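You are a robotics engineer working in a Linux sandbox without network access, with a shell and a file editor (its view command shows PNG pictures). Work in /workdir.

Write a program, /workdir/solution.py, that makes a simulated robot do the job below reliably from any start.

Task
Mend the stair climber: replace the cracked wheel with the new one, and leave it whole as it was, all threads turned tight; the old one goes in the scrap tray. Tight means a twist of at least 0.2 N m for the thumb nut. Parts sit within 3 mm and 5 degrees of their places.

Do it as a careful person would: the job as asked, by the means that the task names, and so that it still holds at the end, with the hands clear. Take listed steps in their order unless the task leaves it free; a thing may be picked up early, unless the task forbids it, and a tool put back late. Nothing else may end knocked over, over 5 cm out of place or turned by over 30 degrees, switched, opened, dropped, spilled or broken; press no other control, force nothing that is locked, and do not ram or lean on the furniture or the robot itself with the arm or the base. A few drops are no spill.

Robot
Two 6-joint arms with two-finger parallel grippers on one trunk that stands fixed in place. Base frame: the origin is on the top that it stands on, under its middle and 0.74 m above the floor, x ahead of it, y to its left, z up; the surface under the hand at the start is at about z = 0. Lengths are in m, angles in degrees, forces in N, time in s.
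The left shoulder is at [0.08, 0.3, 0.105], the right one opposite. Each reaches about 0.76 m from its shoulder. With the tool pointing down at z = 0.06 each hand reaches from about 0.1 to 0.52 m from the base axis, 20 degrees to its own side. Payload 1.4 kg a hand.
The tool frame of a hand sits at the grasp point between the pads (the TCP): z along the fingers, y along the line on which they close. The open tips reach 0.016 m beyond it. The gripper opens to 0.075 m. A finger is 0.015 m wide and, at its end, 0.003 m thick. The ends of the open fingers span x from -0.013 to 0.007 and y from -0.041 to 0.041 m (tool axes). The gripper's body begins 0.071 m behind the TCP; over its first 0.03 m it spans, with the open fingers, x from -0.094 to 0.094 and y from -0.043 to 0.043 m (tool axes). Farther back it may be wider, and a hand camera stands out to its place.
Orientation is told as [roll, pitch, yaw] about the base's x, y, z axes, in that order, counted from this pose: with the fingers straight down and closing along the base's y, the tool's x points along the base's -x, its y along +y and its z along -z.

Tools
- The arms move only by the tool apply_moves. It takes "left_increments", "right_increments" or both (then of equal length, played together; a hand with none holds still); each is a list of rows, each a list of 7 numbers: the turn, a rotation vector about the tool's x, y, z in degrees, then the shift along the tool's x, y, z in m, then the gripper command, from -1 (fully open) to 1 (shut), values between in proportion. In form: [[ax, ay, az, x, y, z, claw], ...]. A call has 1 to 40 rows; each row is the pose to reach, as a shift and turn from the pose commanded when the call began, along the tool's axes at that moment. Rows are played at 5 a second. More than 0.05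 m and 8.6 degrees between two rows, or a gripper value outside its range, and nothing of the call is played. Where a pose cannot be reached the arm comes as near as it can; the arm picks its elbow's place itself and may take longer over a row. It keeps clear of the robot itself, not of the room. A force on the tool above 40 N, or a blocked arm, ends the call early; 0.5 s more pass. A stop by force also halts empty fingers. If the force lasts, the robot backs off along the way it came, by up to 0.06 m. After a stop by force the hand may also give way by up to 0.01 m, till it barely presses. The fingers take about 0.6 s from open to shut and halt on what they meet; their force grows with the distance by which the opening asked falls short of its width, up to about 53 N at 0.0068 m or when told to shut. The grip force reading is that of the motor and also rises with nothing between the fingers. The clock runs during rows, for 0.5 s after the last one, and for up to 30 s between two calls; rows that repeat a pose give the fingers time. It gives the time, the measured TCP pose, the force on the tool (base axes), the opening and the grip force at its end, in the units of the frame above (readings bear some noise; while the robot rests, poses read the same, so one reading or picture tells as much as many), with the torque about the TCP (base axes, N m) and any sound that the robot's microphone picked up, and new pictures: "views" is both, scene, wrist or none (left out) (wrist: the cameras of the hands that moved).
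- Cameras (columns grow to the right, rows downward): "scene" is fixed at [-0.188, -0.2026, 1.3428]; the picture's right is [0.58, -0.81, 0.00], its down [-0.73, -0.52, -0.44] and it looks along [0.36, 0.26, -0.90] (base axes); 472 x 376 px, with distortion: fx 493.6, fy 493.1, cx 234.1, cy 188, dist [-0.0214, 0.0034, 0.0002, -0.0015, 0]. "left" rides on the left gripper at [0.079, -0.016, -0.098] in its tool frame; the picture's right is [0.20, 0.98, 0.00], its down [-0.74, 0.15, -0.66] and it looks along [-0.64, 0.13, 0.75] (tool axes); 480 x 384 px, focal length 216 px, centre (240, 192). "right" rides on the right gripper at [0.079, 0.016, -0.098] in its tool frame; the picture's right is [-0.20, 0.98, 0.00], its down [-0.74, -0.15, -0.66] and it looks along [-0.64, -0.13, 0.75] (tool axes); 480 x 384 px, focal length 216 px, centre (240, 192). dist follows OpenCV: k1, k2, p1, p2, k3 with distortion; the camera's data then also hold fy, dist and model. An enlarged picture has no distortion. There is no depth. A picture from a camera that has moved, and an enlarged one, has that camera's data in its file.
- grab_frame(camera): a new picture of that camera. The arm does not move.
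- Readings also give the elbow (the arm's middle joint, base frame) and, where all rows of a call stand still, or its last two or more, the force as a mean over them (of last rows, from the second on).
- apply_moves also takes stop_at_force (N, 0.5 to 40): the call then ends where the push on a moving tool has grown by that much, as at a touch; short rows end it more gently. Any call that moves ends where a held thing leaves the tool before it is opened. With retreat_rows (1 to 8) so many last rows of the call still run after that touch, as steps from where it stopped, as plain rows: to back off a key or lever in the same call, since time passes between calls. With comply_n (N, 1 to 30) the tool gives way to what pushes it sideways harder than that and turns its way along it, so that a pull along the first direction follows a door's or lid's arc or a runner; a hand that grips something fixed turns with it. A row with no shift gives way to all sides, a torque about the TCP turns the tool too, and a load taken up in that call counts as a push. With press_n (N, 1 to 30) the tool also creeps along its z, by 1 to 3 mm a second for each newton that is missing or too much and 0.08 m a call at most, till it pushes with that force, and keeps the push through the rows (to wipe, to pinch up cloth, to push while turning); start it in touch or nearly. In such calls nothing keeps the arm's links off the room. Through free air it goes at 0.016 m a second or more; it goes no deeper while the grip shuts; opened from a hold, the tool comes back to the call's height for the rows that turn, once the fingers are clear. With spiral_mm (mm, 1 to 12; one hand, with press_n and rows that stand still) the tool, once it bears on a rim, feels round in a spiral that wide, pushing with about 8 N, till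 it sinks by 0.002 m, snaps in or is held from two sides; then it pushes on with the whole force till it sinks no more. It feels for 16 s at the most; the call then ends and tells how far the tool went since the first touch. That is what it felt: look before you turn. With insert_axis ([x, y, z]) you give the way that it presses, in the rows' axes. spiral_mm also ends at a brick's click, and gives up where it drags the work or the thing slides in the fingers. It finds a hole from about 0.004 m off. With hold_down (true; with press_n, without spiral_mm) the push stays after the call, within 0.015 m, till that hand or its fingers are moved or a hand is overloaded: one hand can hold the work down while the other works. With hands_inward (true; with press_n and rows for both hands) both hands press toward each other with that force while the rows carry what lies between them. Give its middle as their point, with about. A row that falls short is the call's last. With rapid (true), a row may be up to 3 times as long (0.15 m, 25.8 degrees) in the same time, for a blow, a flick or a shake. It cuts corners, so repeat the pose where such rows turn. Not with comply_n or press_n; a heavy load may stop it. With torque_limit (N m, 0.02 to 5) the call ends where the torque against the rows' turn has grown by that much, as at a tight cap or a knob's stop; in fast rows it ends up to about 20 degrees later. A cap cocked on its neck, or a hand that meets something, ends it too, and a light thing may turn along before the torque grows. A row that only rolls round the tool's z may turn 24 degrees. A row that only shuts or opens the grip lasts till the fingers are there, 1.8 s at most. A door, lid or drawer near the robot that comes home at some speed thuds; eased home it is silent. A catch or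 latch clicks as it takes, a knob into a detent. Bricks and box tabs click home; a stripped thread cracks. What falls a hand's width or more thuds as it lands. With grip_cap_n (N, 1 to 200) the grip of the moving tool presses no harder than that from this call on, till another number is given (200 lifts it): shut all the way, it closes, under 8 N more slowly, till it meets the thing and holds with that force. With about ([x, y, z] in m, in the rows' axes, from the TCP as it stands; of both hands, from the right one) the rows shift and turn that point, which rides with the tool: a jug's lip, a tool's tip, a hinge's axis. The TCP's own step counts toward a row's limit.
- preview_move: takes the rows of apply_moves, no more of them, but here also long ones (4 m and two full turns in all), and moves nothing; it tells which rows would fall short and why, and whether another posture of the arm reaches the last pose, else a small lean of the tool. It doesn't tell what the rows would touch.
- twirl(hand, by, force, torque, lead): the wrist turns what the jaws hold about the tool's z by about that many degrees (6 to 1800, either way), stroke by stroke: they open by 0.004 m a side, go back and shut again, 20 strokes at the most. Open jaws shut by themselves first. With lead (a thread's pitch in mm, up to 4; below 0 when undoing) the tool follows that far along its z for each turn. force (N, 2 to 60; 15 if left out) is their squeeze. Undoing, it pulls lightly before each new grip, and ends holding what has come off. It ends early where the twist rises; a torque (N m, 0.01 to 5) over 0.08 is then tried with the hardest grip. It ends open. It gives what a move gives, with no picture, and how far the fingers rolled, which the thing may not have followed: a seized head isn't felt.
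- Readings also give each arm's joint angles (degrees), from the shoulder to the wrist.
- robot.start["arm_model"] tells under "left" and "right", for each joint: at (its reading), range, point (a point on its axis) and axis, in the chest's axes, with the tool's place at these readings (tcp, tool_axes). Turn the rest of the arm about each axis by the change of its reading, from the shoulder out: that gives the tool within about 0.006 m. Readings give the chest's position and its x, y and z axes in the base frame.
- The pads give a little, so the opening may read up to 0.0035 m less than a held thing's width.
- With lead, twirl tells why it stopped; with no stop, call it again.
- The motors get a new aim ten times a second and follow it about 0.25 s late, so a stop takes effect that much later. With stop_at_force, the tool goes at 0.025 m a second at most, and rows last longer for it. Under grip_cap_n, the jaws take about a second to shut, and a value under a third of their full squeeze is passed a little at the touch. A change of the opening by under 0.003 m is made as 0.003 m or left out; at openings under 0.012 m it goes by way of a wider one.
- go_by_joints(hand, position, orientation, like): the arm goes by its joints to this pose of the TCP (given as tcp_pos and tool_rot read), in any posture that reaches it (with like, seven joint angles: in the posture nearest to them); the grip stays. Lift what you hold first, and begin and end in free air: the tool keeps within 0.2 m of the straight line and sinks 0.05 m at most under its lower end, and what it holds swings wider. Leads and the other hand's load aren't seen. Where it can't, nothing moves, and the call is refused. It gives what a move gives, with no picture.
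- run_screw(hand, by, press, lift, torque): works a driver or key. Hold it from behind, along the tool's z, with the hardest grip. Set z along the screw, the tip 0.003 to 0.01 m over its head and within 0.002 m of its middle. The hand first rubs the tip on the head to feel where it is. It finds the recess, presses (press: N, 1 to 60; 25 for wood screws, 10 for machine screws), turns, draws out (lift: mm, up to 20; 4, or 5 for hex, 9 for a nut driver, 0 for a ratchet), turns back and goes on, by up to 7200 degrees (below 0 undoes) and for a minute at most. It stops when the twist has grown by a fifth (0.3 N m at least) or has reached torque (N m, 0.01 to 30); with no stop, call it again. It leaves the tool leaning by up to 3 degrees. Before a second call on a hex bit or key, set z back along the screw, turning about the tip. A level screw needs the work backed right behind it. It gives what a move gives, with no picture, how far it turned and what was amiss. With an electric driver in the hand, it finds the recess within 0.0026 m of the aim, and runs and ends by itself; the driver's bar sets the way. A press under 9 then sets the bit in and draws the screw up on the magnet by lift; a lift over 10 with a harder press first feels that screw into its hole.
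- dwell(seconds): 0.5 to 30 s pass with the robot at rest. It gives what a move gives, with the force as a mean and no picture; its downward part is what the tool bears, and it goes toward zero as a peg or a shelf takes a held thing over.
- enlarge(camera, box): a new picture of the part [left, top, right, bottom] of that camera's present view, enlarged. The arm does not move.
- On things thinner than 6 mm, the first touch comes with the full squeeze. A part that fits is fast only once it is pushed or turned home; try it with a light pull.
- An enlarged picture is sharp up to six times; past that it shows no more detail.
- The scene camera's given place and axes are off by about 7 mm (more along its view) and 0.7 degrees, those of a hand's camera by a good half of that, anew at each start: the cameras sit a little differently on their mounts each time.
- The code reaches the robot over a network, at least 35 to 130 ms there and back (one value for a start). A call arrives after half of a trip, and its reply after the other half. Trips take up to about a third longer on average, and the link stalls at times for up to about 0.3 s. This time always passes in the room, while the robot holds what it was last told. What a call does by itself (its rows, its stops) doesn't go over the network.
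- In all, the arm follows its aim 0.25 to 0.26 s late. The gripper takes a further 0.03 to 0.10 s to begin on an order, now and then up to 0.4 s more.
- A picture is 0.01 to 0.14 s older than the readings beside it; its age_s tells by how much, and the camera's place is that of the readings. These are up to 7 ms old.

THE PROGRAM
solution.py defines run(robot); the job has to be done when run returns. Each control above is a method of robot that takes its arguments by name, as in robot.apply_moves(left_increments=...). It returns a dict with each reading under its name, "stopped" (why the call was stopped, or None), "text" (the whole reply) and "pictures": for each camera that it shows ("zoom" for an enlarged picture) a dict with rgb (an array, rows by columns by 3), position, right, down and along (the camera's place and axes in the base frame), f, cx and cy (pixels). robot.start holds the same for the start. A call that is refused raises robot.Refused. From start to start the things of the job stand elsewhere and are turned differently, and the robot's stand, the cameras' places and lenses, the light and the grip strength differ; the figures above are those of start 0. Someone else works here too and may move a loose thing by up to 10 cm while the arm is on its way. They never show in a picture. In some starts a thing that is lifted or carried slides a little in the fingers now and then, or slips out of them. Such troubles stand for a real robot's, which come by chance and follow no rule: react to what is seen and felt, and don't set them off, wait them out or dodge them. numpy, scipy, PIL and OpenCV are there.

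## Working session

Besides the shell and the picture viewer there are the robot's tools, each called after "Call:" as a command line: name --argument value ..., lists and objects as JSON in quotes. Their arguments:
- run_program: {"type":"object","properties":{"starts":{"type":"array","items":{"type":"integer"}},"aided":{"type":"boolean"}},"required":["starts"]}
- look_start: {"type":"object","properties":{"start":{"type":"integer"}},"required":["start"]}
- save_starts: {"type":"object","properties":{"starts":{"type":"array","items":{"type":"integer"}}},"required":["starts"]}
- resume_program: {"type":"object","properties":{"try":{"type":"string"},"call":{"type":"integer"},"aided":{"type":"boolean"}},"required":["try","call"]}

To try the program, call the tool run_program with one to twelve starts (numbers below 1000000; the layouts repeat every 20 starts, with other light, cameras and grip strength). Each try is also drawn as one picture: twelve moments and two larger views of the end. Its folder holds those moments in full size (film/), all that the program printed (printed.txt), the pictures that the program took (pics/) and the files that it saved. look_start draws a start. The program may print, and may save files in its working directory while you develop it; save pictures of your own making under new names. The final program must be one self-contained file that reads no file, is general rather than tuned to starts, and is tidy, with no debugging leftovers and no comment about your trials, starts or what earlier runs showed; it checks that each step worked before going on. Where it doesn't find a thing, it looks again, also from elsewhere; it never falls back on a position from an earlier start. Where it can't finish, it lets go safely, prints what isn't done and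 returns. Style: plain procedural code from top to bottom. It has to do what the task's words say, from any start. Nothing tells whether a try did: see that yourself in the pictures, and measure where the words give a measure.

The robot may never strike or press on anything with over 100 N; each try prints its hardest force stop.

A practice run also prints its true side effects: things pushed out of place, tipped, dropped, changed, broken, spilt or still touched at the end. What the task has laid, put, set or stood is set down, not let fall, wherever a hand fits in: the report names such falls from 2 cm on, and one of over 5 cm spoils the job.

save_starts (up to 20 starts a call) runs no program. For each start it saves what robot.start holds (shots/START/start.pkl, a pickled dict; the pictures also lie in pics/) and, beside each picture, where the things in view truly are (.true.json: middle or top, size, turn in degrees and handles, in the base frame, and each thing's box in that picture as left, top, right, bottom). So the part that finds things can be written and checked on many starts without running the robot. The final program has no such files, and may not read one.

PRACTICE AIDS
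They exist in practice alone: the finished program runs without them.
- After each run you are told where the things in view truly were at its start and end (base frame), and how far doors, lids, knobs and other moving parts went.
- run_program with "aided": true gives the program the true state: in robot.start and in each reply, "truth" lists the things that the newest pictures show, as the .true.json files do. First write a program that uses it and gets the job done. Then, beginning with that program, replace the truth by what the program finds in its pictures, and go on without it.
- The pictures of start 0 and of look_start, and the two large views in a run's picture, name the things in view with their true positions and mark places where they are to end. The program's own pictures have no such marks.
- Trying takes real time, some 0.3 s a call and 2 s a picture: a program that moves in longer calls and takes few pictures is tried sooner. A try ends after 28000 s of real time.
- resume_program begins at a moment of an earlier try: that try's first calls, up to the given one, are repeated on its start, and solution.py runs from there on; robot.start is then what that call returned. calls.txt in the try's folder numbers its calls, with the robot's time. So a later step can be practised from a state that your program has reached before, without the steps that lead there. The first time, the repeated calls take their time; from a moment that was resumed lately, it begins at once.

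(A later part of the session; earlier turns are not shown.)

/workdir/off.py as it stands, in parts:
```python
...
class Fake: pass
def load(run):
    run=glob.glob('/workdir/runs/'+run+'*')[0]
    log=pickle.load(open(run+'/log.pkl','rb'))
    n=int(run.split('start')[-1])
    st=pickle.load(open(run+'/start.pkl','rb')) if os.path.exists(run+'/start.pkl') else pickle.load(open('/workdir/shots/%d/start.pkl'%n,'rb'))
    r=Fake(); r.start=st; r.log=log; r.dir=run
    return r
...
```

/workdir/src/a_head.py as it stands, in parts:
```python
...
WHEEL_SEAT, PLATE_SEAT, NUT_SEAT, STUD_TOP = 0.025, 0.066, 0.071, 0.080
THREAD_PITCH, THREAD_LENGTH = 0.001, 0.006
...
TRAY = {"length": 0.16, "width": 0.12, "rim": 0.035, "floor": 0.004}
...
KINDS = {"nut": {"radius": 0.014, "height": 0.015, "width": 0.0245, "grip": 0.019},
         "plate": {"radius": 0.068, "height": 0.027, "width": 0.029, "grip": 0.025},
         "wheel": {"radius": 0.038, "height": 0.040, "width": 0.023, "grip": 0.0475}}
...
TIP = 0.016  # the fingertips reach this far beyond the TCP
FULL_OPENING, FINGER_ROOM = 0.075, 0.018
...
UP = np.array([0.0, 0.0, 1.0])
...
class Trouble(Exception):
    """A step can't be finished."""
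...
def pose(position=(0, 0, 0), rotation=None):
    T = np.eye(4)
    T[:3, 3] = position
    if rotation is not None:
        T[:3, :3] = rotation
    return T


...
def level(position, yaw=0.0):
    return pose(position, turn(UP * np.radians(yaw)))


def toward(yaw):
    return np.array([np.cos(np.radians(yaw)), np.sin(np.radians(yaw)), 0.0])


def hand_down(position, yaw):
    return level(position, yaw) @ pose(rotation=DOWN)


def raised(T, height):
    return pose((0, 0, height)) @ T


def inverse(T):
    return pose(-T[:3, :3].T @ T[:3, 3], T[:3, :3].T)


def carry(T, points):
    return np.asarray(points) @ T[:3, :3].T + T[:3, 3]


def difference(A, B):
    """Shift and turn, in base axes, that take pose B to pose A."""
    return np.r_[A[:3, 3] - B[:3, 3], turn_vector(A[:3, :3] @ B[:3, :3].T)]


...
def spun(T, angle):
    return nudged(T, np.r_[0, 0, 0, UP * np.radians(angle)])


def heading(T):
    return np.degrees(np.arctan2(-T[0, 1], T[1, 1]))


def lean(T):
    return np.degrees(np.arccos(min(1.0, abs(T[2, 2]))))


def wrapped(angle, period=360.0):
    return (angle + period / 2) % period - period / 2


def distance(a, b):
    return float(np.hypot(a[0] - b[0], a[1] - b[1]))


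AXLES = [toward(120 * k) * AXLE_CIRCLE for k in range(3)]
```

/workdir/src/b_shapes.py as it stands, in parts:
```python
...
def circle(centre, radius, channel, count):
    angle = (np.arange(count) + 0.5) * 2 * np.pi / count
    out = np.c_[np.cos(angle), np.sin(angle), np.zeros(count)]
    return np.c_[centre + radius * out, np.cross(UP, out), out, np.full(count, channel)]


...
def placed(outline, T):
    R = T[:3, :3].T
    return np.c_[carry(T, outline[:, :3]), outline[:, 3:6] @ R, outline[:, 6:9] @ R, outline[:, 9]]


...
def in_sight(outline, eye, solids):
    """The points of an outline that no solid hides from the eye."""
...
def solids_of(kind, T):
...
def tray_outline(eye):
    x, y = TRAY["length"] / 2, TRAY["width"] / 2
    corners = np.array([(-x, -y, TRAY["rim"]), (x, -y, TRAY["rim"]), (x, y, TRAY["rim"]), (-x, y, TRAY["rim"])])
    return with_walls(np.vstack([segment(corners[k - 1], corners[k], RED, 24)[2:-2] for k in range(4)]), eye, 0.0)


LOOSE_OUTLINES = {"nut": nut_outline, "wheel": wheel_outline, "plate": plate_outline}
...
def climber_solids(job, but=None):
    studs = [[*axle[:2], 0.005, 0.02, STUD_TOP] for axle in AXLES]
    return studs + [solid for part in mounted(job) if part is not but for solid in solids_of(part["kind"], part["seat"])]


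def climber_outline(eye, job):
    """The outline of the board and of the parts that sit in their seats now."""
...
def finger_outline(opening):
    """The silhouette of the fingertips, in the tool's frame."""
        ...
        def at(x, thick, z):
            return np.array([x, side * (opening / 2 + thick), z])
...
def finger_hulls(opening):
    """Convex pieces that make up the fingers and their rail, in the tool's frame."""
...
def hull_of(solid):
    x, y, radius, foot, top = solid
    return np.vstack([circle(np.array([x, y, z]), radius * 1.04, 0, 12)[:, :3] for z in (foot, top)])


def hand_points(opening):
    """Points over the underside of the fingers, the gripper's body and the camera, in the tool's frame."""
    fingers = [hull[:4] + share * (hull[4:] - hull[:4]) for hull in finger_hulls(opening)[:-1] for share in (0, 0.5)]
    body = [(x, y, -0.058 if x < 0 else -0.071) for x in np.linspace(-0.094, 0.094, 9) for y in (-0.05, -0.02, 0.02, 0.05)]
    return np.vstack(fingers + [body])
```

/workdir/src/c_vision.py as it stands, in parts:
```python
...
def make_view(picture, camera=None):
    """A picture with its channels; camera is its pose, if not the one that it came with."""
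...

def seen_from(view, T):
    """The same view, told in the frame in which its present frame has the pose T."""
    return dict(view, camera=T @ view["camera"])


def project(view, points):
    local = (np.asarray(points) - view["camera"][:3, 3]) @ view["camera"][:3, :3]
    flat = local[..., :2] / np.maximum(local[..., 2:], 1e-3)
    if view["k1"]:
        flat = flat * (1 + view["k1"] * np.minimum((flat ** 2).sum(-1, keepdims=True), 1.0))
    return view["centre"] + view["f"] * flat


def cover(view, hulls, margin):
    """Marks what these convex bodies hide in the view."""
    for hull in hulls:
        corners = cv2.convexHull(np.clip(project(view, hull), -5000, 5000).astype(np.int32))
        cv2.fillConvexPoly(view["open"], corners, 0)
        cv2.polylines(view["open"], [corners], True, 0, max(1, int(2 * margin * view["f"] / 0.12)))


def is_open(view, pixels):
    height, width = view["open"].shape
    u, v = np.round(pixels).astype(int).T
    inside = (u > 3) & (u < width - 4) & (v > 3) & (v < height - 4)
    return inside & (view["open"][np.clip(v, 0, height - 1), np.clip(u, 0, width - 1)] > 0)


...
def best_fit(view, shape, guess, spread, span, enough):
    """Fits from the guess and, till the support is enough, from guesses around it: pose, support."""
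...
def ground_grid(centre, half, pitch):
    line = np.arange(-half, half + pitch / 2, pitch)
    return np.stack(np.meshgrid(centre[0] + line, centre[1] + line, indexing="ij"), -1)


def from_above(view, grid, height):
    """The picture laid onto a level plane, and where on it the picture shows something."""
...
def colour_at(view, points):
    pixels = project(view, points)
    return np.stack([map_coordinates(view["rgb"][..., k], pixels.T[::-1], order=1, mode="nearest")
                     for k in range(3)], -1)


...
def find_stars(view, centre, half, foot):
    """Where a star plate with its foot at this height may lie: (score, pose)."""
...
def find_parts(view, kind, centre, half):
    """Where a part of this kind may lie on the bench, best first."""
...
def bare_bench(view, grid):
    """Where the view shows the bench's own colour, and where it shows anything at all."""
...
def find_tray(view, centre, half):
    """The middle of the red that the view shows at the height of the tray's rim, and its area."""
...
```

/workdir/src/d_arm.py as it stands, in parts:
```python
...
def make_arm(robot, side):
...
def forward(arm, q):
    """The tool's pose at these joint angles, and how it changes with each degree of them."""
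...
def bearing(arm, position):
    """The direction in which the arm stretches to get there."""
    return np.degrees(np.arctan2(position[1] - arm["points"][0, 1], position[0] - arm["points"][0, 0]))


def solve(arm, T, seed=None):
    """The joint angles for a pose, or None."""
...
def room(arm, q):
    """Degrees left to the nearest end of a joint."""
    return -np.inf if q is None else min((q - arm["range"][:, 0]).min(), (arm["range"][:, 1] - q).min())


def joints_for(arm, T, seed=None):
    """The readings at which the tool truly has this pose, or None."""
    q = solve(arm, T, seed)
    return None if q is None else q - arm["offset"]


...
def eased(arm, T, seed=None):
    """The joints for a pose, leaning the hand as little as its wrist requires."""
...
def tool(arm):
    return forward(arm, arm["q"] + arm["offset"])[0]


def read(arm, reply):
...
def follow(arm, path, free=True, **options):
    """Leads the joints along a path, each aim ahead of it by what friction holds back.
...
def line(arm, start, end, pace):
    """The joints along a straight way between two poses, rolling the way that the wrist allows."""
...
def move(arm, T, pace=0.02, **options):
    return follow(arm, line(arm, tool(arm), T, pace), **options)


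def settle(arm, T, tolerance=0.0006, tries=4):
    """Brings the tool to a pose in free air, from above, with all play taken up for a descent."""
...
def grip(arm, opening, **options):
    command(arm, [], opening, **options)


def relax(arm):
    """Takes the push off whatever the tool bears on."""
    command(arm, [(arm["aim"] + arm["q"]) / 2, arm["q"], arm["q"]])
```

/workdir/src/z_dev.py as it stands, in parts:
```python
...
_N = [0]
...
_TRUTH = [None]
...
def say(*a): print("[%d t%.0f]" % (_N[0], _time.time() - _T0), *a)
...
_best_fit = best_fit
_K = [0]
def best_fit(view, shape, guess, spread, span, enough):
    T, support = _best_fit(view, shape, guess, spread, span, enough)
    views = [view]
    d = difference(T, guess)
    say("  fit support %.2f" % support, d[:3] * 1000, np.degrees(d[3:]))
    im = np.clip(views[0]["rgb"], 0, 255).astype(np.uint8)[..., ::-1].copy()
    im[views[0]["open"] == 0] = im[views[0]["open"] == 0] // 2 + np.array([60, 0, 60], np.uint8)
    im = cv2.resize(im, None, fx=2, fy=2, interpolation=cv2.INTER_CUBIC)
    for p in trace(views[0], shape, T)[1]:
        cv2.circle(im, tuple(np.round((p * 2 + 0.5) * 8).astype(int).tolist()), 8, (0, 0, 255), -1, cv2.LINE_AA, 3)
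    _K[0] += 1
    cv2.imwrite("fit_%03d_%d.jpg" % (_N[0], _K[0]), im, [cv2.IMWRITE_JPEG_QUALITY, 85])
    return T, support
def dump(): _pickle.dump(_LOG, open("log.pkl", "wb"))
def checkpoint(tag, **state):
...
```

View /workdir/tmp/m.png

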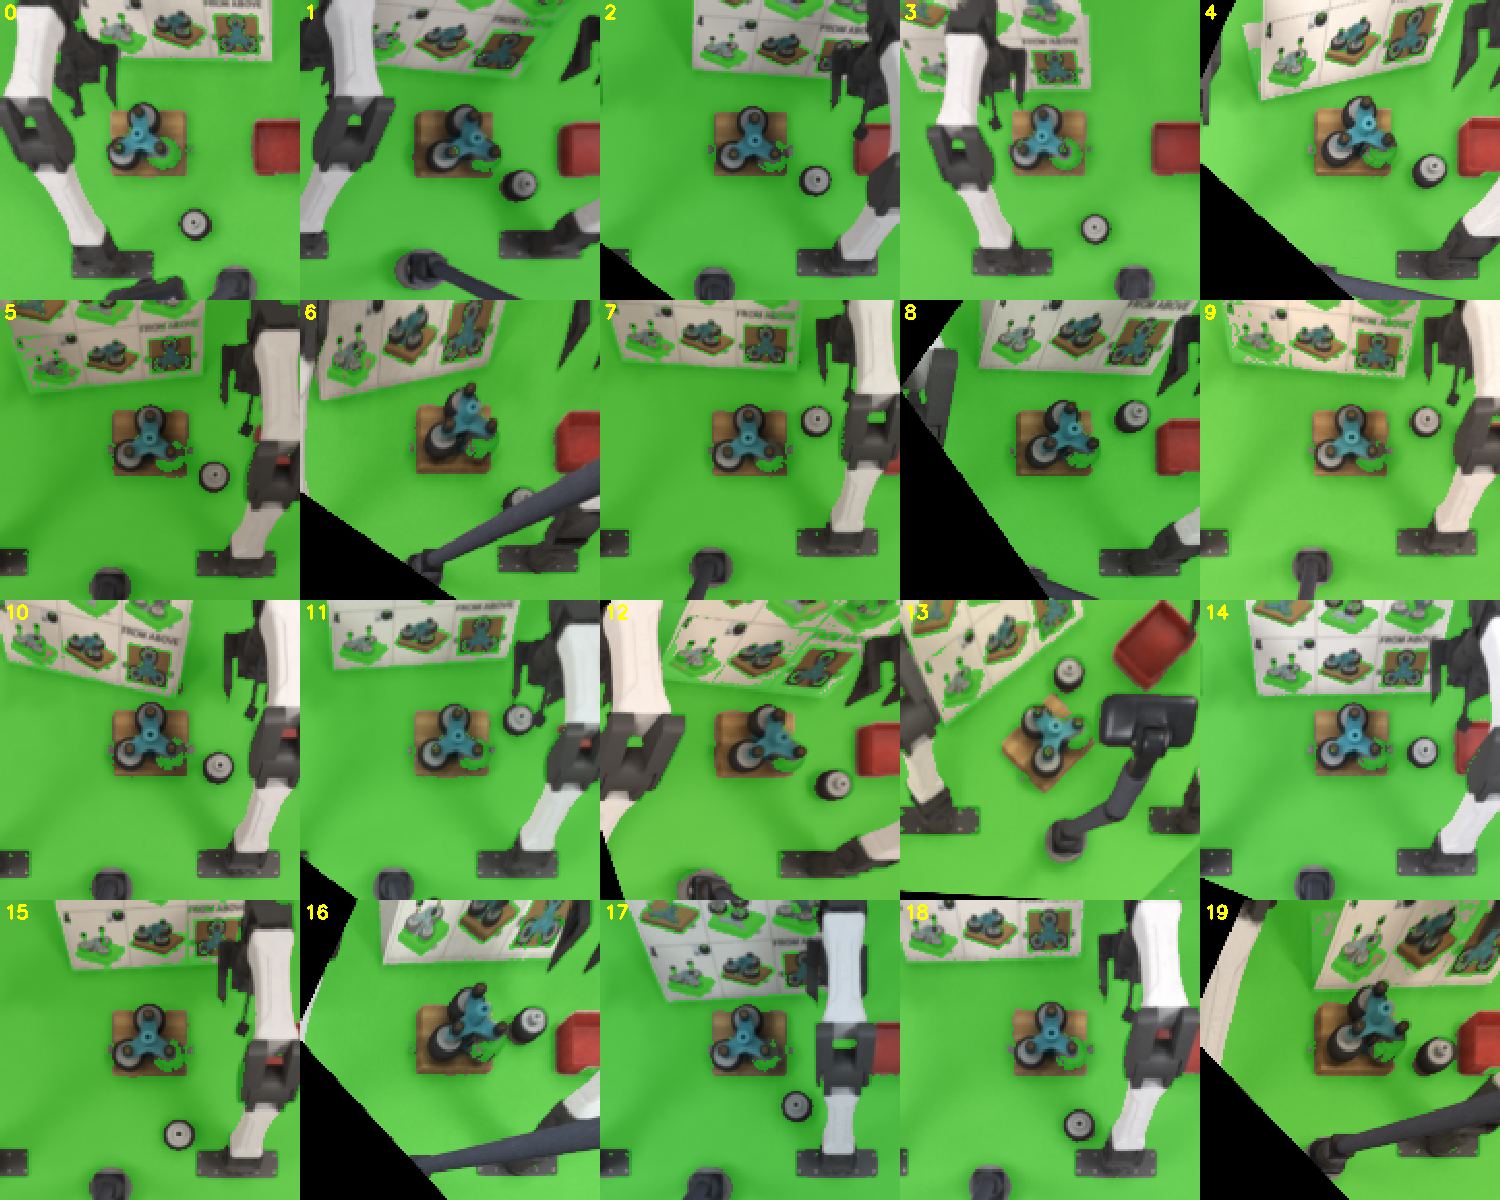

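```bash
cd /workdir && cat > src/e_sense.py <<'EOF'
# ---------------------------------------------------------------- looking

def around(T, radius, foot, top):
    return carry(T, np.vstack([circle(UP * z, radius, 0, 12)[:, :3] for z in (foot, top)]))


def enlarged(robot, camera, whole, points):
    """A new picture of that part of a camera's view in which these points lie, or of all of it."""
    low, high = np.zeros(2), np.array(whole["open"].shape[::-1], float)
    if points is not None:
        pixels = np.clip(project(whole, points), low, high)
        size = np.clip((np.ptp(pixels, axis=0) / high).max() * 1.1, 0.18, 1) * high
        low = np.clip((pixels.min(0) + pixels.max(0) - size) / 2, low, high - size)
        high = low + size
    reply = robot.enlarge(camera=camera, box=[int(round(v)) for v in (*low, *high)])
    return make_view(reply["pictures"]["zoom"], whole["camera"])


def scene_view(job, points=None):
    return enlarged(job["robot"], "scene", job["scene"], points)


def hand_view(arm, points=None):
    """A view from the hand's camera with the fingers masked."""
    view = enlarged(arm["robot"], arm["side"], dict(arm["lens"], camera=tool(arm) @ arm["mount"]), points)
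    if arm["calibrated"]:
        view = covered(view, [carry(tool(arm), hull) for hull in finger_hulls(arm["opening"])], 0.0012)
    return view


def past_load(arm, view):
    """The view with what the hand holds masked too."""
    if not arm["held"]:
        return view
    return covered(view, [hull_of(solid) for solid in solids_of(arm["held"]["kind"], tool(arm) @ arm["grasp"])], 0.0015)


def calibrate_camera(arm):
    """Finds how the camera sits on the hand from where it sees the fingertips."""
    grip(arm, 0.05)
    outline, T = finger_outline(arm["opening"]), tool(arm)
    view = hand_view(arm, around(T, 0.042, -0.025, 0.02))
    seen, support = best_fit(view, lambda eye: outline, T, [0.005] * 3 + [0.4] * 3, 0.012, 0.85)
    if support > 0.7:
        arm["mount"], arm["calibrated"] = inverse(seen) @ view["camera"], True
    return arm["calibrated"]


def align(arm, job):
    """Corrects the arm's offsets by a look at the climber."""
    view = past_load(arm, hand_view(arm, around(job["climber"], 0.095, 0.02, 0.07)))
    for shift, angle, span in ((0.004, 1.5, 0.008), (0.012, 4, 0.025), (0.02, 5, 0.05)):
        seen, support = best_fit(view, lambda eye: climber_outline(eye, job), job["climber"],
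                                 [shift] * 3 + [angle] * 3, span, 0.65)
        if support > 0.5:
            arm["offset"] = solve(arm, job["climber"] @ inverse(seen) @ tool(arm), arm["q"]) - arm["q"]
            return True
    return False


def recognise_climber(view, job):
    """The whole climber's pose in a view that is only roughly placed, or None."""
    for _, star in find_stars(view, job["climber"][:2, 3], 0.08, PLATE_SEAT)[:2]:
        plate, _ = best_fit(view, plate_outline, star, [0.012] * 3 + [4] * 3, 0.006, 0.75)
        fits = [best_fit(view, lambda eye: climber_outline(eye, job), plate @ level(-UP * PLATE_SEAT, 120 * k),
                         [0.006] * 3 + [3] * 3, 0.0, 0.7) for k in range(3)]
        seen, support = max(fits, key=lambda fit: fit[1])
        if support > 0.6:
            return seen
    return None


def tyre_brightness(view, job, climber, wheel):
    tyre = placed(circle(UP * 0.029, 0.0335, 0, 60), wheel["seat"])
    points = carry(climber, in_sight(tyre, carry(inverse(climber), view["camera"][:3, 3]), climber_solids(job))[:, :3])
    points = points[is_open(view, project(view, points))]
    return np.median(colour_at(view, points).mean(1)) if len(points) > 8 else np.nan


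def survey_climber(arm, job):
    """Measures the climber's place and tells the cracked wheel, with its pale worn tyre, from the black ones."""
    view = hand_view(arm, around(job["climber"], 0.12, 0.02, 0.07))
    seen = recognise_climber(view, job)
    if seen is None:
        return False

    def offsets(place):
        return solve(arm, level((*place[:2], 0), place[2]) @ inverse(seen) @ tool(arm), arm["q"]) - arm["q"]

    # Of the level places on the bench, take the one that needs the least joint offsets.
    place, steps = np.array([*seen[:2, 3], heading(seen)]), np.diag([0.001, 0.001, 0.2])
    slopes = np.array([offsets(place + step) - offsets(place) for step in steps]).T
    place = place - steps @ np.linalg.lstsq(slopes, offsets(place), rcond=None)[0]
    job["climber"], arm["offset"] = level((*place[:2], 0), place[2]), offsets(place)
    tyres = np.array([tyre_brightness(view, job, seen, wheel) for wheel in job["wheels"]])
    if np.isnan(tyres).any() or tyres.max() < 1.4 * np.median(tyres):
        return False
    job["cracked"] = job["wheels"][int(np.argmax(tyres))]
    job["cracked"]["name"] = "cracked wheel"
    return True


def fit_part(view, kind, guess, shift, span):
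    """The pose of a loose or held part near the guess, or None."""
    spin = {"nut": 12, "plate": 8, "wheel": 0.1}[kind]
    seen, support = best_fit(view, LOOSE_OUTLINES[kind], guess, [shift] * 3 + [1.5, 1.5, spin], span, 0.75)
    return seen if support > 0.5 else None


def see(arm, job, part):
    """Measures where a part is from the hand above it. False if it isn't where it was thought to be."""
    if part["place"] == "climber":
        part["pose"] = job["climber"] @ part["seat"]
        return align(arm, job)
    kind = KINDS[part["kind"]]
    view = hand_view(arm, around(part["pose"], kind["radius"] + 0.018, 0, kind["height"]))
    seen = fit_part(view, part["kind"], level(part["pose"][:3, 3], heading(part["pose"])), 0.006, 0.018)
    if seen is not None:
        part["pose"] = seen
    return seen is not None


def see_grasp(arm):
    """Measures how the held part sits in the fingers."""
    kind, guess = arm["held"]["kind"], tool(arm) @ arm["grasp"]
    view = hand_view(arm, around(guess, KINDS[kind]["radius"] + 0.004, 0, KINDS[kind]["height"]))
    seen = fit_part(view, kind, guess, 0.003, 0.006)
    if seen is not None:
        arm["grasp"] = inverse(tool(arm)) @ seen
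    return seen is not None


def nut_height(arm, job, nut, guess):
    """How far a nut on its stud stands over its seat, or None if it isn't seen there."""
    T = raised(job["climber"] @ nut["seat"], guess)
    view = hand_view(arm, around(T, 0.018, 0, 0.015))
    seen, support = best_fit(view, ring_outline, T, [0.0002, 0.0002, 0.003, 0.1, 0.1, 0.1], 0.0, 0.7)
    return seen[2, 3] - NUT_SEAT if support > 0.5 else None
EOF
python3 - <<'P'
s=open('/workdir/src/c_vision.py').read()
old=s[s.index('def seen_from'):s.index('def project')]
s=s.replace(old,'')
old=s[s.index('def cover('):s.index('def is_open')]
s=s.replace(old,'''def covered(view, hulls, margin):
    """The view without what these convex bodies hide."""
    mask = view["open"].copy()
    for hull in hulls:
        corners = cv2.convexHull(np.clip(project(view, hull), -5000, 5000).astype(np.int32))
        cv2.fillConvexPoly(mask, corners, 0)
        cv2.polylines(mask, [corners], True, 0, max(1, int(2 * margin * view["f"] / 0.12)))
    return dict(view, open=mask)


''')
open('/workdir/src/c_vision.py','w').write(s)
P
cat > src/f_bench.py <<'EOF'
# ---------------------------------------------------------------- getting about over the bench

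def obstacles(job, but=None):
    """Everything known to stand on the bench, as solids."""
    local = np.array(climber_solids(job, but) + [[0.01, y, 0.085, 0, 0.02] for y in (-0.03, 0.03)])
    solids = np.c_[carry(job["climber"], local[:, :3] * [1, 1, 0])[:, :2], local[:, 2:]].tolist()
    for part in job["parts"]:
        if part["place"] in ("bench", "tray") and part is not but and part["pose"] is not None:
            solids += solids_of(part["kind"], part["pose"])
    if job["tray"] is not None:
        solids += [[*carry(job["tray"], point)[:2], 0.008, 0, TRAY["rim"]] for point in tray_outline(UP)[:, :3]]
    return np.array(solids)


def overlap(points, solids, margin):
    """How far the points would have to rise to be clear over all solids within the margin."""
    near = np.linalg.norm(points[:, None, :2] - solids[:, :2], axis=-1) < solids[:, 2] + margin
    return max(0.0, ((solids[:, 4] - points[:, None, 2]) * near).max())


def load_points(arm):
    points = hand_points(arm["opening"])
    if arm["held"]:
        solids = solids_of(arm["held"]["kind"], np.eye(4))
        points = np.vstack([points] + [carry(arm["grasp"], hull_of(solid)[:12]) for solid in solids])
    return points


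def travel(arm, job, goal, opening=None):
    """Goes up, across and down to a pose, no higher than it takes to clear what is on the way."""
    start, solids, points = tool(arm), obstacles(job), load_points(arm)
    height = max(start[2, 3], goal[2, 3])
    for _ in range(4):
        lifted, over = raised(start, height - start[2, 3]), raised(goal, height - goal[2, 3])
        across = line(arm, lifted, over, 0.02)
        rise = max(overlap(carry(raised(forward(arm, q + arm["offset"])[0], -0.014), points), solids, 0.02)
                   for q in across)
        if rise < 0.001:
            break
        height += rise
    path = line(arm, start, lifted, 0.01) if height > start[2, 3] + 0.002 else []
    path += across + (line(arm, over, goal, 0.01) if height > goal[2, 3] + 0.002 else [])
    if follow(arm, path, opening=opening):
        raise Trouble("the hand ran into something")


def clear_of_robot(job, position):
    shoulders = [distance(position, arm["points"][0]) for arm in job["arms"]]
    return min(shoulders) > 0.17 and distance(position, (0, 0)) > 0.15


def rated_poses(arm, job, part, make_pose, rise):
    """The tool poses, by yaw, at which the hand is clear and can also stand higher: (cost, pose), best first."""
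    solids, points = obstacles(job, but=part), hand_points(KINDS[part["kind"]]["width"] + FINGER_ROOM)
    facing, rated = bearing(arm, make_pose(0)[:3, 3]), []
    for angle in (0, 30, -30, 60, -60, 90, -90):
        T = make_pose(facing + angle)
        try:
            low, high = (forward(arm, eased(arm, raised(T, up)) + arm["offset"])[0] for up in (0, rise))
        except Trouble:
            continue
        forced = [np.degrees(np.linalg.norm(difference(reached, T)[3:])) for reached in (low, high)]
        if overlap(carry(low, points), solids, 0.006) == 0:
            rated.append((forced[0] + forced[1] + abs(angle) / 60, low))
    return sorted(rated, key=lambda entry: entry[0])


def grasp_poses(arm, job, part, position):
    point = np.asarray(position) + UP * KINDS[part["kind"]]["grip"]
    return rated_poses(arm, job, part, lambda yaw: hand_down(point, yaw), 0.0)


def placing_poses(arm, job, position, rise=0.0):
    """Poses of the tool that hold its part level at this position, turned any way."""
    back = inverse(arm["grasp"])
    return rated_poses(arm, job, arm["held"], lambda yaw: level(position, yaw - heading(back)) @ back, rise)


def in_reach(arm, job, part, position):
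    return any(cost < 20 for cost, _ in grasp_poses(arm, job, part, position))


def choose_spot(arms, job, part):
    """A bare spot on the bench near the climber where these arms can set the part down and take it again."""
    grid, radius = job["grid"], KINDS[part["kind"]]["radius"]
    taken = obstacles(job, but=part)[:, :3].tolist() + job["blocked"]
    taken += [[*other["spot"][:2], KINDS[other["kind"]]["radius"] + 0.008] for other in job["parts"]
              if other is not part and other["spot"] is not None]
    taken = np.array(taken)
    gap = (np.linalg.norm(grid[..., None, :] - taken[:, :2], axis=-1) - taken[:, 2]).min(-1) - radius
    unseen = np.maximum(0, radius + 0.015 - distance_transform_edt(job["bare"]) * (grid[1, 0, 0] - grid[0, 0, 0]))
    offsets = grid - job["climber"][:2, 3]
    cost = np.linalg.norm(offsets, axis=-1) + 8 * unseen + 2 * np.maximum(0, 0.045 - gap)
    for arm in arms:
        stretch = np.linalg.norm(grid - arm["points"][0, :2], axis=-1)
        cost = cost + 3 * np.maximum(0, stretch - 0.37) + 3 * np.maximum(0, 0.22 - stretch)
    # The leaflet stands beyond the climber's front.
    cost[(gap < 0.02) | (offsets @ job["climber"][:2, 0] > 0.05)] = np.inf
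    for cell in np.argsort(cost, axis=None)[:300]:
        spot = np.r_[grid.reshape(-1, 2)[cell], 0]
        if np.isfinite(cost.flat[cell]) and clear_of_robot(job, spot) and all(in_reach(arm, job, part, spot) for arm in arms):
            return spot
    raise Trouble("there is no room on the bench for the " + part["name"])


def spot_is_bare(arm, spot, radius):
    view = past_load(arm, hand_view(arm, around(pose(spot), radius + 0.06, 0, 0)))
    grid = ground_grid(spot, radius + 0.06, 0.003)
    bare, shown = bare_bench(view, grid)
    return (shown & ~bare & (np.linalg.norm(grid - spot[:2], axis=-1) < radius + 0.005)).sum() < 12


def viewpoint(arm, position, height, angle=0):
    """A pose from which the hand's camera has the position in full view, in front of the fingers."""
    facing = bearing(arm, position)
    point = np.r_[position[:2], height] + 0.015 * toward(facing + angle)
    stretch = distance(point, arm["points"][0])
    return hand_down(point + (np.clip(stretch, 0.2, 0.4) - stretch) * toward(facing), facing + angle)


def sightings(view, job, part, centre, half):
    """Places in the view where the part may lie, leaving out what is known to be another part."""
    others = [(job["climber"] @ other["seat"] if other["place"] == "climber" else other["pose"])
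              for other in job["parts"] if other is not part and other["kind"] == part["kind"] and other["place"] != "hand"]
    apart = {"nut": 0.02, "wheel": 0.055, "plate": 0.0}[part["kind"]]
    return [T for T in find_parts(view, part["kind"], centre, half)
            if all(other is None or distance(T[:3, 3], other[:3, 3]) > apart for other in others)][:3]


def search(arm, job, part):
    """Yields places where a lost part may lie: seen from here, by the scene camera, then from round about."""
    last = job["climber"][:3, 3] if part["pose"] is None else part["pose"][:3, 3]
    yield from sightings(hand_view(arm), job, part, last, 0.14)
    for half in (0.15, 0.4):
        yield from sightings(scene_view(job, around(pose(last), half, 0, 0)), job, part, last, half)
    for reach, count in ((0.0, 1), (0.1, 5), (0.22, 8)):
        for k in range(count):
            centre = last + reach * toward(360 * k / count)
            lookout = viewpoint(arm, centre, 0.16)
            if clear_of_robot(job, lookout[:3, 3]) and carry(inverse(job["climber"]), lookout[:3, 3])[0] < 0.07:
                travel(arm, job, lookout)
                yield from sightings(hand_view(arm), job, part, centre, 0.13)
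EOF
cat > src/g_handle.py <<'EOF'
# ---------------------------------------------------------------- taking and placing

def hover_over(arm, job, part):
    """Brings the open fingers over a part and measures it. Returns the pose to grip it at, or None."""
    kind = KINDS[part["kind"]]
    poses = grasp_poses(arm, job, part, part["pose"][:3, 3])
    if not poses or poses[0][0] > 40:
        return None
    goal, before = poses[0][1], part["pose"]
    if part["kind"] == "plate" and part["place"] == "bench":
        goal = plate_grip(arm, job, part)
    travel(arm, job, raised(goal, kind["height"] + TIP + 0.012 - kind["grip"]), kind["width"] + FINGER_ROOM)
    return pose(part["pose"][:3, 3] - before[:3, 3]) @ goal if see(arm, job, part) else None


def plate_grip(arm, job, plate):
    """The pose to grip the plate at, so that the wrist is at ease both here and over its seat."""
    needed = wrapped(heading(job["climber"]) - heading(plate["pose"]))
    over_seat = bearing(arm, job["climber"][:3, 3])
    poses = grasp_poses(arm, job, plate, plate["pose"][:3, 3])
    return min(poses, key=lambda entry: entry[0] + abs(wrapped(heading(entry[1]) + needed - over_seat)) / 30)[1]


def find(arm, job, part):
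    """Hovers over a part, wherever it has got to. Returns the pose to grip it at."""
    if part["place"] == "climber":
        part["pose"] = job["climber"] @ part["seat"]
    last = part["pose"]
    goal = None if last is None else hover_over(arm, job, part)
    if goal is None and part["place"] == "bench":
        for place in search(arm, job, part):
            if part["kind"] == "plate":
                place = spun(place, 120 * round(wrapped(heading(last) - heading(place)) / 120))
            part["pose"] = place
            goal = hover_over(arm, job, part)
            if goal is not None:
                break
            part["pose"] = last
    if goal is None:
        raise Trouble("the " + part["name"] + " can't be found within reach")
    return goal


def straddle(arm, job, part, goal):
    """Lowers the open fingers round a part. False if it has moved or they miss it."""
    offset = goal[:3, 3] - part["pose"][:3, 3]
    for attempt in range(3):
        if attempt:
            move(arm, raised(goal, 0.018), 0.006)
            settle(arm, raised(goal, 0.018))
        move(arm, goal, 0.004)
        if not see(arm, job, part):
            return False
        goal = pose(part["pose"][:3, 3] + offset, goal[:3, :3])
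        miss = np.abs(carry(inverse(goal), tool(arm)[:3, 3]))
        if (miss < np.array([0.0018, 0.003, 0.0013]) * (1 + 0.3 * attempt)).all():
            return True
    return False


def close_on(arm, part):
    grip(arm, 0.0)
    if abs(arm["opening"] - KINDS[part["kind"]]["width"]) > 0.004:
        grip(arm, KINDS[part["kind"]]["width"] + FINGER_ROOM)
        return False
    return True


def hold(arm, part):
    """Notes that the part is in the fingers."""
    grasp = inverse(tool(arm)) @ part["pose"]
    grasp[1, 3] = 0.0
    arm["held"], arm["grasp"], part["place"] = part, grasp, "hand"


def take(arm, job, part):
    """Picks a loose part off the bench or the climber."""
    for _ in range(4):
        if straddle(arm, job, part, find(arm, job, part)) and close_on(arm, part):
            height = STUD_TOP + 0.006 - part["pose"][2, 3] if part["place"] == "climber" else 0.012
            hold(arm, part)
            start = tool(arm)
            move(arm, raised(start, height), 0.004, free=False)
            if tool(arm)[2, 3] - start[2, 3] < height - 0.007:
                raise Trouble("the " + part["name"] + " doesn't come off")
            see_grasp(arm)
            return
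    raise Trouble("the " + part["name"] + " can't be gripped")


def lower(arm, goal, push, pace=0.004):
    """Aims the tool a little below the goal. Returns how far above that aim something holds it."""
    move(arm, raised(goal, -push), pace, free=False)
    return tool(arm)[2, 3] - goal[2, 3] + push


def let_go(arm, place):
    part = arm["held"]
    relax(arm)
    part["pose"], part["place"], arm["held"] = tool(arm) @ arm["grasp"], place, None
    grip(arm, KINDS[part["kind"]]["width"] + FINGER_ROOM)


def set_down(arm, job, position, place):
    """Lowers the held part till it stands, and lets go."""
    part = arm["held"]
    see_grasp(arm)
    goal = placing_poses(arm, job, position)[0][1]
    travel(arm, job, raised(goal, 0.015))
    for push in np.arange(0.005, 0.03, 0.004):
        if lower(arm, goal, push) > 0.0035:
            break
    let_go(arm, place)
    see(arm, job, part)
    move(arm, raised(tool(arm), 0.025), 0.008)


def park(arm, job, arms):
    """Sets the held part down on a bare spot that all these arms reach."""
    part = arm["held"]
    radius = KINDS[part["kind"]]["radius"]
    for _ in range(6):
        if part["spot"] is None:
            part["spot"] = choose_spot(arms, job, part)
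        poses = placing_poses(arm, job, part["spot"])
        if poses:
            travel(arm, job, raised(poses[0][1], 0.05))
            if spot_is_bare(arm, part["spot"], radius):
                set_down(arm, job, part["spot"], "bench")
                part["spot"] = None
                return
        job["blocked"].append([*part["spot"][:2], 0.01])
        part["spot"] = None
    raise Trouble("there is no room on the bench for the " + part["name"])


def with_part(arm, job, part, step):
    """Takes the part and does the step with it; a part that slips out is found and taken again."""
    for _ in range(5):
        try:
            if arm["held"] is not part:
                take(arm, job, part)
            return step()
        except Slipped:
            last = tool(arm) @ arm["grasp"]
            part["pose"], part["place"], arm["held"] = level((*last[:2, 3], 0), heading(last)), "bench", None
    raise Trouble("the " + part["name"] + " keeps slipping out of the fingers")


def line_up(arm, job, height, yaw, tolerance):
    """Hovers with the held part this high over its seat, in line with it as closely as the camera tells."""
    part = arm["held"]
    seat = raised(job["climber"] @ part["seat"], height)

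    def goal():
        back = inverse(arm["grasp"])
        return (seat if yaw is None else level(seat[:3, 3], yaw - heading(back))) @ back

    travel(arm, job, raised(goal(), 0.004))
    align(arm, job)
    see_grasp(arm)
    # The plate has to be in line at its three holes, the others at their middle.
    points = np.array(AXLES if yaw is None else [np.zeros(3)])
    for attempt in range(10):
        settle(arm, goal(), tolerance, tries=2)
        if not align(arm, job):
            raise Trouble("the climber can't be seen past the " + part["name"])
        miss = np.linalg.norm((carry(tool(arm) @ arm["grasp"], points) - carry(seat, points))[:, :2], axis=1).max()
        if miss < tolerance * (1 + 0.1 * attempt):
            break
    return raised(goal(), -height)


def sink(arm, height):
    """Aims straight down by this much from where the tool is. Returns how far it stays above that."""
    return lower(arm, tool(arm), height, 0.003)


def put_on(arm, job):
    """Slides the held wheel or plate down over its studs onto its seat."""
    part = arm["held"]
    seat = job["climber"] @ part["seat"]
    height = STUD_TOP + 0.003 - seat[2, 3]
    yaw = None if part["kind"] == "plate" else heading(placing_poses(arm, job, seat[:3, 3], height + 0.012)[0][1])
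    for _ in range(8):
        goal = line_up(arm, job, height, yaw, 0.0005 if yaw is None else 0.0008)
        while True:
            left = tool(arm)[2, 3] - goal[2, 3]
            if sink(arm, min(left + 0.006, 0.02)) > 0.004:
                break
        align(arm, job)
        see_grasp(arm)
        if (tool(arm) @ arm["grasp"])[2, 3] - seat[2, 3] < 0.0025:
            let_go(arm, "climber")
            move(arm, raised(tool(arm), 0.025), 0.006)
            return
        move(arm, raised(goal, height + 0.004), 0.004, free=False)
    raise Trouble("the " + part["name"] + " doesn't go on")
EOF
cat > src/h_nuts.py <<'EOF'
# ---------------------------------------------------------------- the thumb nuts
# A nut is turned in strokes of the wrist: to a higher yaw undoes it, to a lower one does it up.

def stroke_ends(arm, point):
    """The lowest and the highest yaw that the wrist can give the hand at this point."""
    facing, ends = bearing(arm, point), []
    for side in (-1, 1):
        angles = [angle for angle in range(116, 40, -2)
                  if room(arm, joints_for(arm, hand_down(point + UP * 0.02, facing + side * angle))) > 5]
        if not angles:
            raise Trouble("a nut is out of the arm's reach")
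        ends.append(facing + side * angles[0])
    return ends


def swing(arm, axis, yaw, heights, pace=20, centre=False, **options):
    """Rolls the hand to a yaw round an upright axis, aiming the TCP from one height to another."""
    T = tool(arm)
    first = bearing(arm, axis) + wrapped(heading(T) - bearing(arm, axis))
    off_axis, count, path = (T[:3, 3] - axis) * [1, 1, 0], int(abs(yaw - first) / pace) + 1, [arm["q"]]
    for share in np.arange(1, count + 1) / count:
        angle = share * (yaw - first)
        point = np.r_[axis[:2], np.interp(share, (0, 1), heights)]
        point += carry(level((0, 0, 0), angle), off_axis) * (1 - share * centre)
        path.append(eased(arm, hand_down(point, first + angle), path[-1]))
    return follow(arm, path[1:], free=centre, rapid=pace > 7, **options)


def swing_back(arm, job, axis, yaw, height):
    """Opens the fingers and rolls them back round the nut for a new stroke."""
    z = axis[2] + KINDS["nut"]["grip"] + height
    swing(arm, axis, yaw, (z, z), centre=True, opening=KINDS["nut"]["width"] + FINGER_ROOM)
    align(arm, job)


def undo(arm, job, nut):
    """Unscrews a nut, pulling lightly, till it comes away in the fingers."""
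    seat = job["climber"] @ nut["seat"]
    axis, grip_height = seat[:3, 3], KINDS["nut"]["grip"]
    low, high = stroke_ends(arm, axis + UP * grip_height)
    goal = hand_down(axis + UP * grip_height, low)
    travel(arm, job, raised(goal, 0.022), KINDS["nut"]["width"] + FINGER_ROOM)
    if not (see(arm, job, nut) and straddle(arm, job, nut, goal)):
        raise Trouble("the fingers don't get round a nut")
    nut["seated"], height = False, 0.0
    for _ in range(24):
        z, before = axis[2] + grip_height + height, tool(arm)[2, 3]
        swing(arm, axis, high, (z, z + 0.006), opening=0.0)
        if arm["opening"] < KINDS["nut"]["width"] - 0.004:
            raise Trouble("a nut has left its stud")
        if tool(arm)[2, 3] - before > 0.003:
            before = tool(arm)[2, 3]
            move(arm, raised(tool(arm), 0.01), 0.004, free=False)
            if tool(arm)[2, 3] - before > 0.005:
                nut["pose"] = level(tool(arm)[:3, 3] - UP * grip_height, heading(tool(arm)) + 15)
                hold(arm, nut)
                see_grasp(arm)
                return
        height = min(height + THREAD_PITCH * (high - low) / 360, THREAD_LENGTH)
        swing_back(arm, job, axis, low, height)
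    raise Trouble("a nut doesn't come off")


def start_thread(arm, job, nut, low, high):
    """Sets the held nut on its stud and turns it till it holds against a light pull."""
    axis = (job["climber"] @ nut["seat"])[:3, 3]
    for _ in range(10):
        goal = line_up(arm, job, STUD_TOP + 0.003 - NUT_SEAT, high, 0.00045)
        sink(arm, tool(arm)[2, 3] - goal[2, 3] - THREAD_LENGTH + 0.004)
        align(arm, job)
        z = goal[2, 3] + THREAD_LENGTH
        if tool(arm)[2, 3] < z + 0.002:
            swing(arm, axis, low, (z - 0.004, z - 0.004), pace=10)
            before = tool(arm)[2, 3]
            move(arm, raised(tool(arm), 0.008), 0.004, free=False)
            if tool(arm)[2, 3] - before < 0.003:
                let_go(arm, "climber")
                return
        move(arm, raised(tool(arm), 0.01), 0.004, free=False)
    raise Trouble("a nut doesn't catch its thread")
EOF
cat > src/i_job.py <<'EOF'
# ---------------------------------------------------------------- the job

def make_part(name, kind, seat):
    return {"name": name, "kind": kind, "seat": seat, "place": "climber", "seated": True, "pose": None, "spot": None}


def make_job(robot):
    job = {"robot": robot, "arms": [make_arm(robot, side) for side in ("left", "right")],
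           "scene": make_view(robot.start["pictures"]["scene"]), "tray": None, "blocked": [],
           "wheels": [make_part("wheel", "wheel", pose(axle + UP * WHEEL_SEAT)) for axle in AXLES],
           "nuts": [make_part("nut", "nut", pose(axle + UP * NUT_SEAT)) for axle in AXLES],
           "plate": make_part("plate", "plate", pose(UP * PLATE_SEAT))}
    job["parts"] = job["wheels"] + job["nuts"] + [job["plate"]]
    return job


def wake(arm):
    """Lifts the hand off its rest and calibrates its camera, against another background if need be."""
    start = tool(arm)
    for angle in (0, 35, -35, 70):
        move(arm, spun(raised(start, 0.03), angle))
        if calibrate_camera(arm):
            return
    raise Trouble("the camera doesn't see the fingers")


def survey(job):
    """Finds the climber and measures it with the nearer hand. Returns that arm."""
    stars = find_stars(job["scene"], (0.3, 0.0), 0.45, PLATE_SEAT)
    if not stars:
        raise Trouble("the climber can't be seen")
    sighted = stars[0][1][:3, 3] * [1, 1, 0]
    job["climber"] = level(sighted, heading(stars[0][1]))
    arm = min(job["arms"], key=lambda arm: distance(sighted, arm["points"][0]))
    wake(arm)
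    for back, angle in ((0.02, 0), (0.03, 45), (0.03, -45), (0.05, 0), (0.0, 90)):
        facing = bearing(arm, sighted) + angle
        travel(arm, job, hand_down(job["climber"][:3, 3] - back * toward(facing) + UP * 0.15, facing))
        if survey_climber(arm, job):
            break
    else:
        raise Trouble("the climber's cracked wheel can't be made out")
    # The scene camera is off by much the same for everything on the bench.
    job["scene"]["camera"] = pose(job["climber"][:3, 3] - sighted) @ job["scene"]["camera"]
    views, centre = [job["scene"], scene_view(job), hand_view(arm)], job["climber"][:2, 3]
    job["grid"] = ground_grid(centre, 0.36, 0.01)
    job["bare"] = np.any([bare_bench(view, job["grid"])[0] for view in views], axis=0)
    job["tray"] = max((find_tray(view, centre, 0.55) for view in views[:2]), key=lambda found: found[1])[0]
    job["spare"] = dict(make_part("new wheel", "wheel", job["cracked"]["seat"]), place="bench")
    seen = [T for view in views[1::-1] for T in sightings(view, job, job["spare"], centre, 0.35)]
    job["spare"]["pose"] = seen[0] if seen else None
    job["parts"].append(job["spare"])
    for part in [job["plate"]] + job["nuts"]:
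        part["spot"] = choose_spot([arm], job, part)
    return arm
EOF
python3 - <<'P'
s=open('/workdir/src/z_dev.py').read()
s+='''def _wrap(name):
    f = globals()[name]
    def g(*a, **k):
        arm = a[0] if a and isinstance(a[0], dict) and "side" in a[0] else None
        tag = name + " " + " ".join(x["name"] for x in a if isinstance(x, dict) and "name" in x)
        if name in _BEFORE: say(">>", tag)
        r = f(*a, **k)
        if name in _AFTER and arm is not None:
            extra = "" if r is None or isinstance(r, np.ndarray) and r.ndim == 2 else str(np.round(r * 1000, 2) if isinstance(r, float) else r)
            if name == "see_grasp": extra += " g %s tilt %s" % (arm["grasp"][:3, 3] * 1000, np.degrees(np.arcsin(arm["grasp"][:2, 2])))
            if name == "align": extra += " off %s" % arm["offset"]
            T = tool(arm); rep = arm["reply"]; sd = arm["side"]
            say(" ", tag, extra, "| tcp", T[:3, 3] * 1000, "yaw %.1f lean %.1f w %.1f" % (heading(T), lean(T), arm["opening"] * 1000), "F", rep[sd + "_force"], "Mz", rep[sd + "_moment"][2], moved() if name in _TRUE else "")
        return r
    globals()[name] = g
_PREV = {}
def moved():
    out = []
    now = {(t["name"], tuple(t["centre"]), t["yaw"], t["tilt"]) for t in (_TRUTH[0] or []) if "centre" in t and t["name"] not in ("leaflet", "stock carton")}
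    if not _PREV: _PREV.update({k: 1 for k in now}); return ""
    for k in now:
        if k not in _PREV: out.append(k); _PREV[k] = 1
    return "TRUE %s" % out if out else ""
_BEFORE = {"take", "park", "undo", "put_on", "start_thread", "line_up", "set_down", "search", "tighten", "scrap"}
_AFTER = {"travel", "align", "see", "see_grasp", "straddle", "close_on", "lower", "let_go", "settle", "spot_is_bare", "swing", "nut_height", "line_up"}
_TRUE = {"see", "see_grasp", "lower", "let_go", "swing", "line_up", "travel"}
for _n in _BEFORE | _AFTER:
    if _n in globals(): _wrap(_n)
'''
s=s.replace('''    say("  fit support %.2f" % support, d[:3] * 1000, np.degrees(d[3:]))''','''    say("      fit %.2f" % support, d[:3] * 1000, np.degrees(d[3:]))
    _FITS.append((_N[0], {k: v for k, v in view.items() if k not in ("rgb", "channels", "open")}, np.packbits(view["open"]), getattr(shape, "__name__", ""), T, support, [(p["name"], p["place"], p["seated"]) for p in _JOB[0]["parts"]] if _JOB[0] else None))''')
s=s.replace('_K = [0]','_K = [0]\n_FITS = []\n_JOB = [None]')
s=s.replace('def dump(): _pickle.dump(_LOG, open("log.pkl", "wb"))','def dump(): _pickle.dump(_LOG, open("log.pkl", "wb")); _pickle.dump(_FITS, open("fits.pkl", "wb"))')
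open('/workdir/src/z_dev.py','w').write(s)
P
cat > t.py <<'EOF'
from off import *
import time
ims=[]
for i in range(20):
    r=Fake(); r.start=pickle.load(open('shots/%d/start.pkl'%i,'rb')); job=make_job(r); v=job['scene']
    star=find_stars(v,(0.3,0),0.45,PLATE_SEAT)[0][1]; job['climber']=level((*star[:2,3],0),heading(star)); c=star[:2,3]
    arm=min(job["arms"], key=lambda arm: distance(c, arm["points"][0]))
    job['grid']=ground_grid(c,0.36,0.01); job['bare']=bare_bench(v,job['grid'])[0]; job['tray']=find_tray(v,c,0.55)[0]
    job["spare"] = dict(make_part("new wheel", "wheel", np.eye(4)), place="bench"); seen=sightings(v,job,job['spare'],c,0.35); job['spare']['pose']=seen[0] if seen else None; job['parts'].append(job['spare'])
    t=time.time()
    for part in [job["plate"]] + job["nuts"]: part["spot"] = choose_spot([arm], job, part)
    print(i,round(time.time()-t,1),[np.round(stroke_ends(arm,(job['climber']@n['seat'])[:3,3]+UP*0.019)-bearing(arm,(job['climber']@n['seat'])[:3,3])).tolist() for n in job['nuts']])
    g=ground_grid(c,0.36,0.0024); rgb,_=from_above(v,g,0); im=np.ascontiguousarray(np.clip(rgb,0,255).astype(np.uint8)[::-1,::-1,::-1][:300,:300])
    for part in [job["plate"]] + job["nuts"]:
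        p=(150-(part['spot'][:2]-c)/0.0024)[::-1]; cv2.circle(im,tuple(p.astype(int).tolist()),int(KINDS[part['kind']]['radius']/0.0024),(0,255,0),1)
    cv2.putText(im,str(i),(4,18),0,0.6,(0,255,255),2); ims.append(im)
cv2.imwrite('tmp/m.png',np.vstack([np.hstack(ims[i:i+5]) for i in range(0,20,5)]))
EOF
python3 t.py
```

```text
0 0.7 [[-116.0, 116.0], [-116.0, 116.0], [-116.0, 116.0]]
1 0.2 [[-116.0, 116.0], [-116.0, 116.0], [-116.0, 116.0]]
2 0.2 [[-116.0, 116.0], [-116.0, 116.0], [-116.0, 116.0]]
3 0.8 [[-116.0, 116.0], [-116.0, 116.0], [-116.0, 116.0]]
4 0.2 [[-116.0, 116.0], [-116.0, 116.0], [-116.0, 116.0]]
5 0.2 [[-116.0, 116.0], [-116.0, 116.0], [-116.0, 116.0]]
6 0.2 [[-116.0, 116.0], [-116.0, 116.0], [-116.0, 116.0]]
7 0.2 [[-116.0, 116.0], [-116.0, 116.0], [-116.0, 116.0]]
8 0.2 [[-116.0, 116.0], [-116.0, 116.0], [-116.0, 116.0]]
9 0.2 [[-116.0, 116.0], [-116.0, 116.0], [-116.0, 116.0]]
10 0.2 [[-116.0, 116.0], [-116.0, 116.0], [-116.0, 116.0]]
11 0.2 [[-116.0, 116.0], [-116.0, 116.0], [-116.0, 116.0]]
12 0.2 [[-116.0, 116.0], [-116.0, 116.0], [-116.0, 116.0]]Traceback (most recent call last):
  File "/workdir/t.py", line 11, in <module>
    for part in [job["plate"]] + job["nuts"]: part["spot"] = choose_spot([arm], job, part)
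                                                             ~~~~~~~~~~~^^^^^^^^^^^^^^^^^^
  File "<string>", line 103, in choose_spot
off.Trouble: there is no room on the bench for the nut
```

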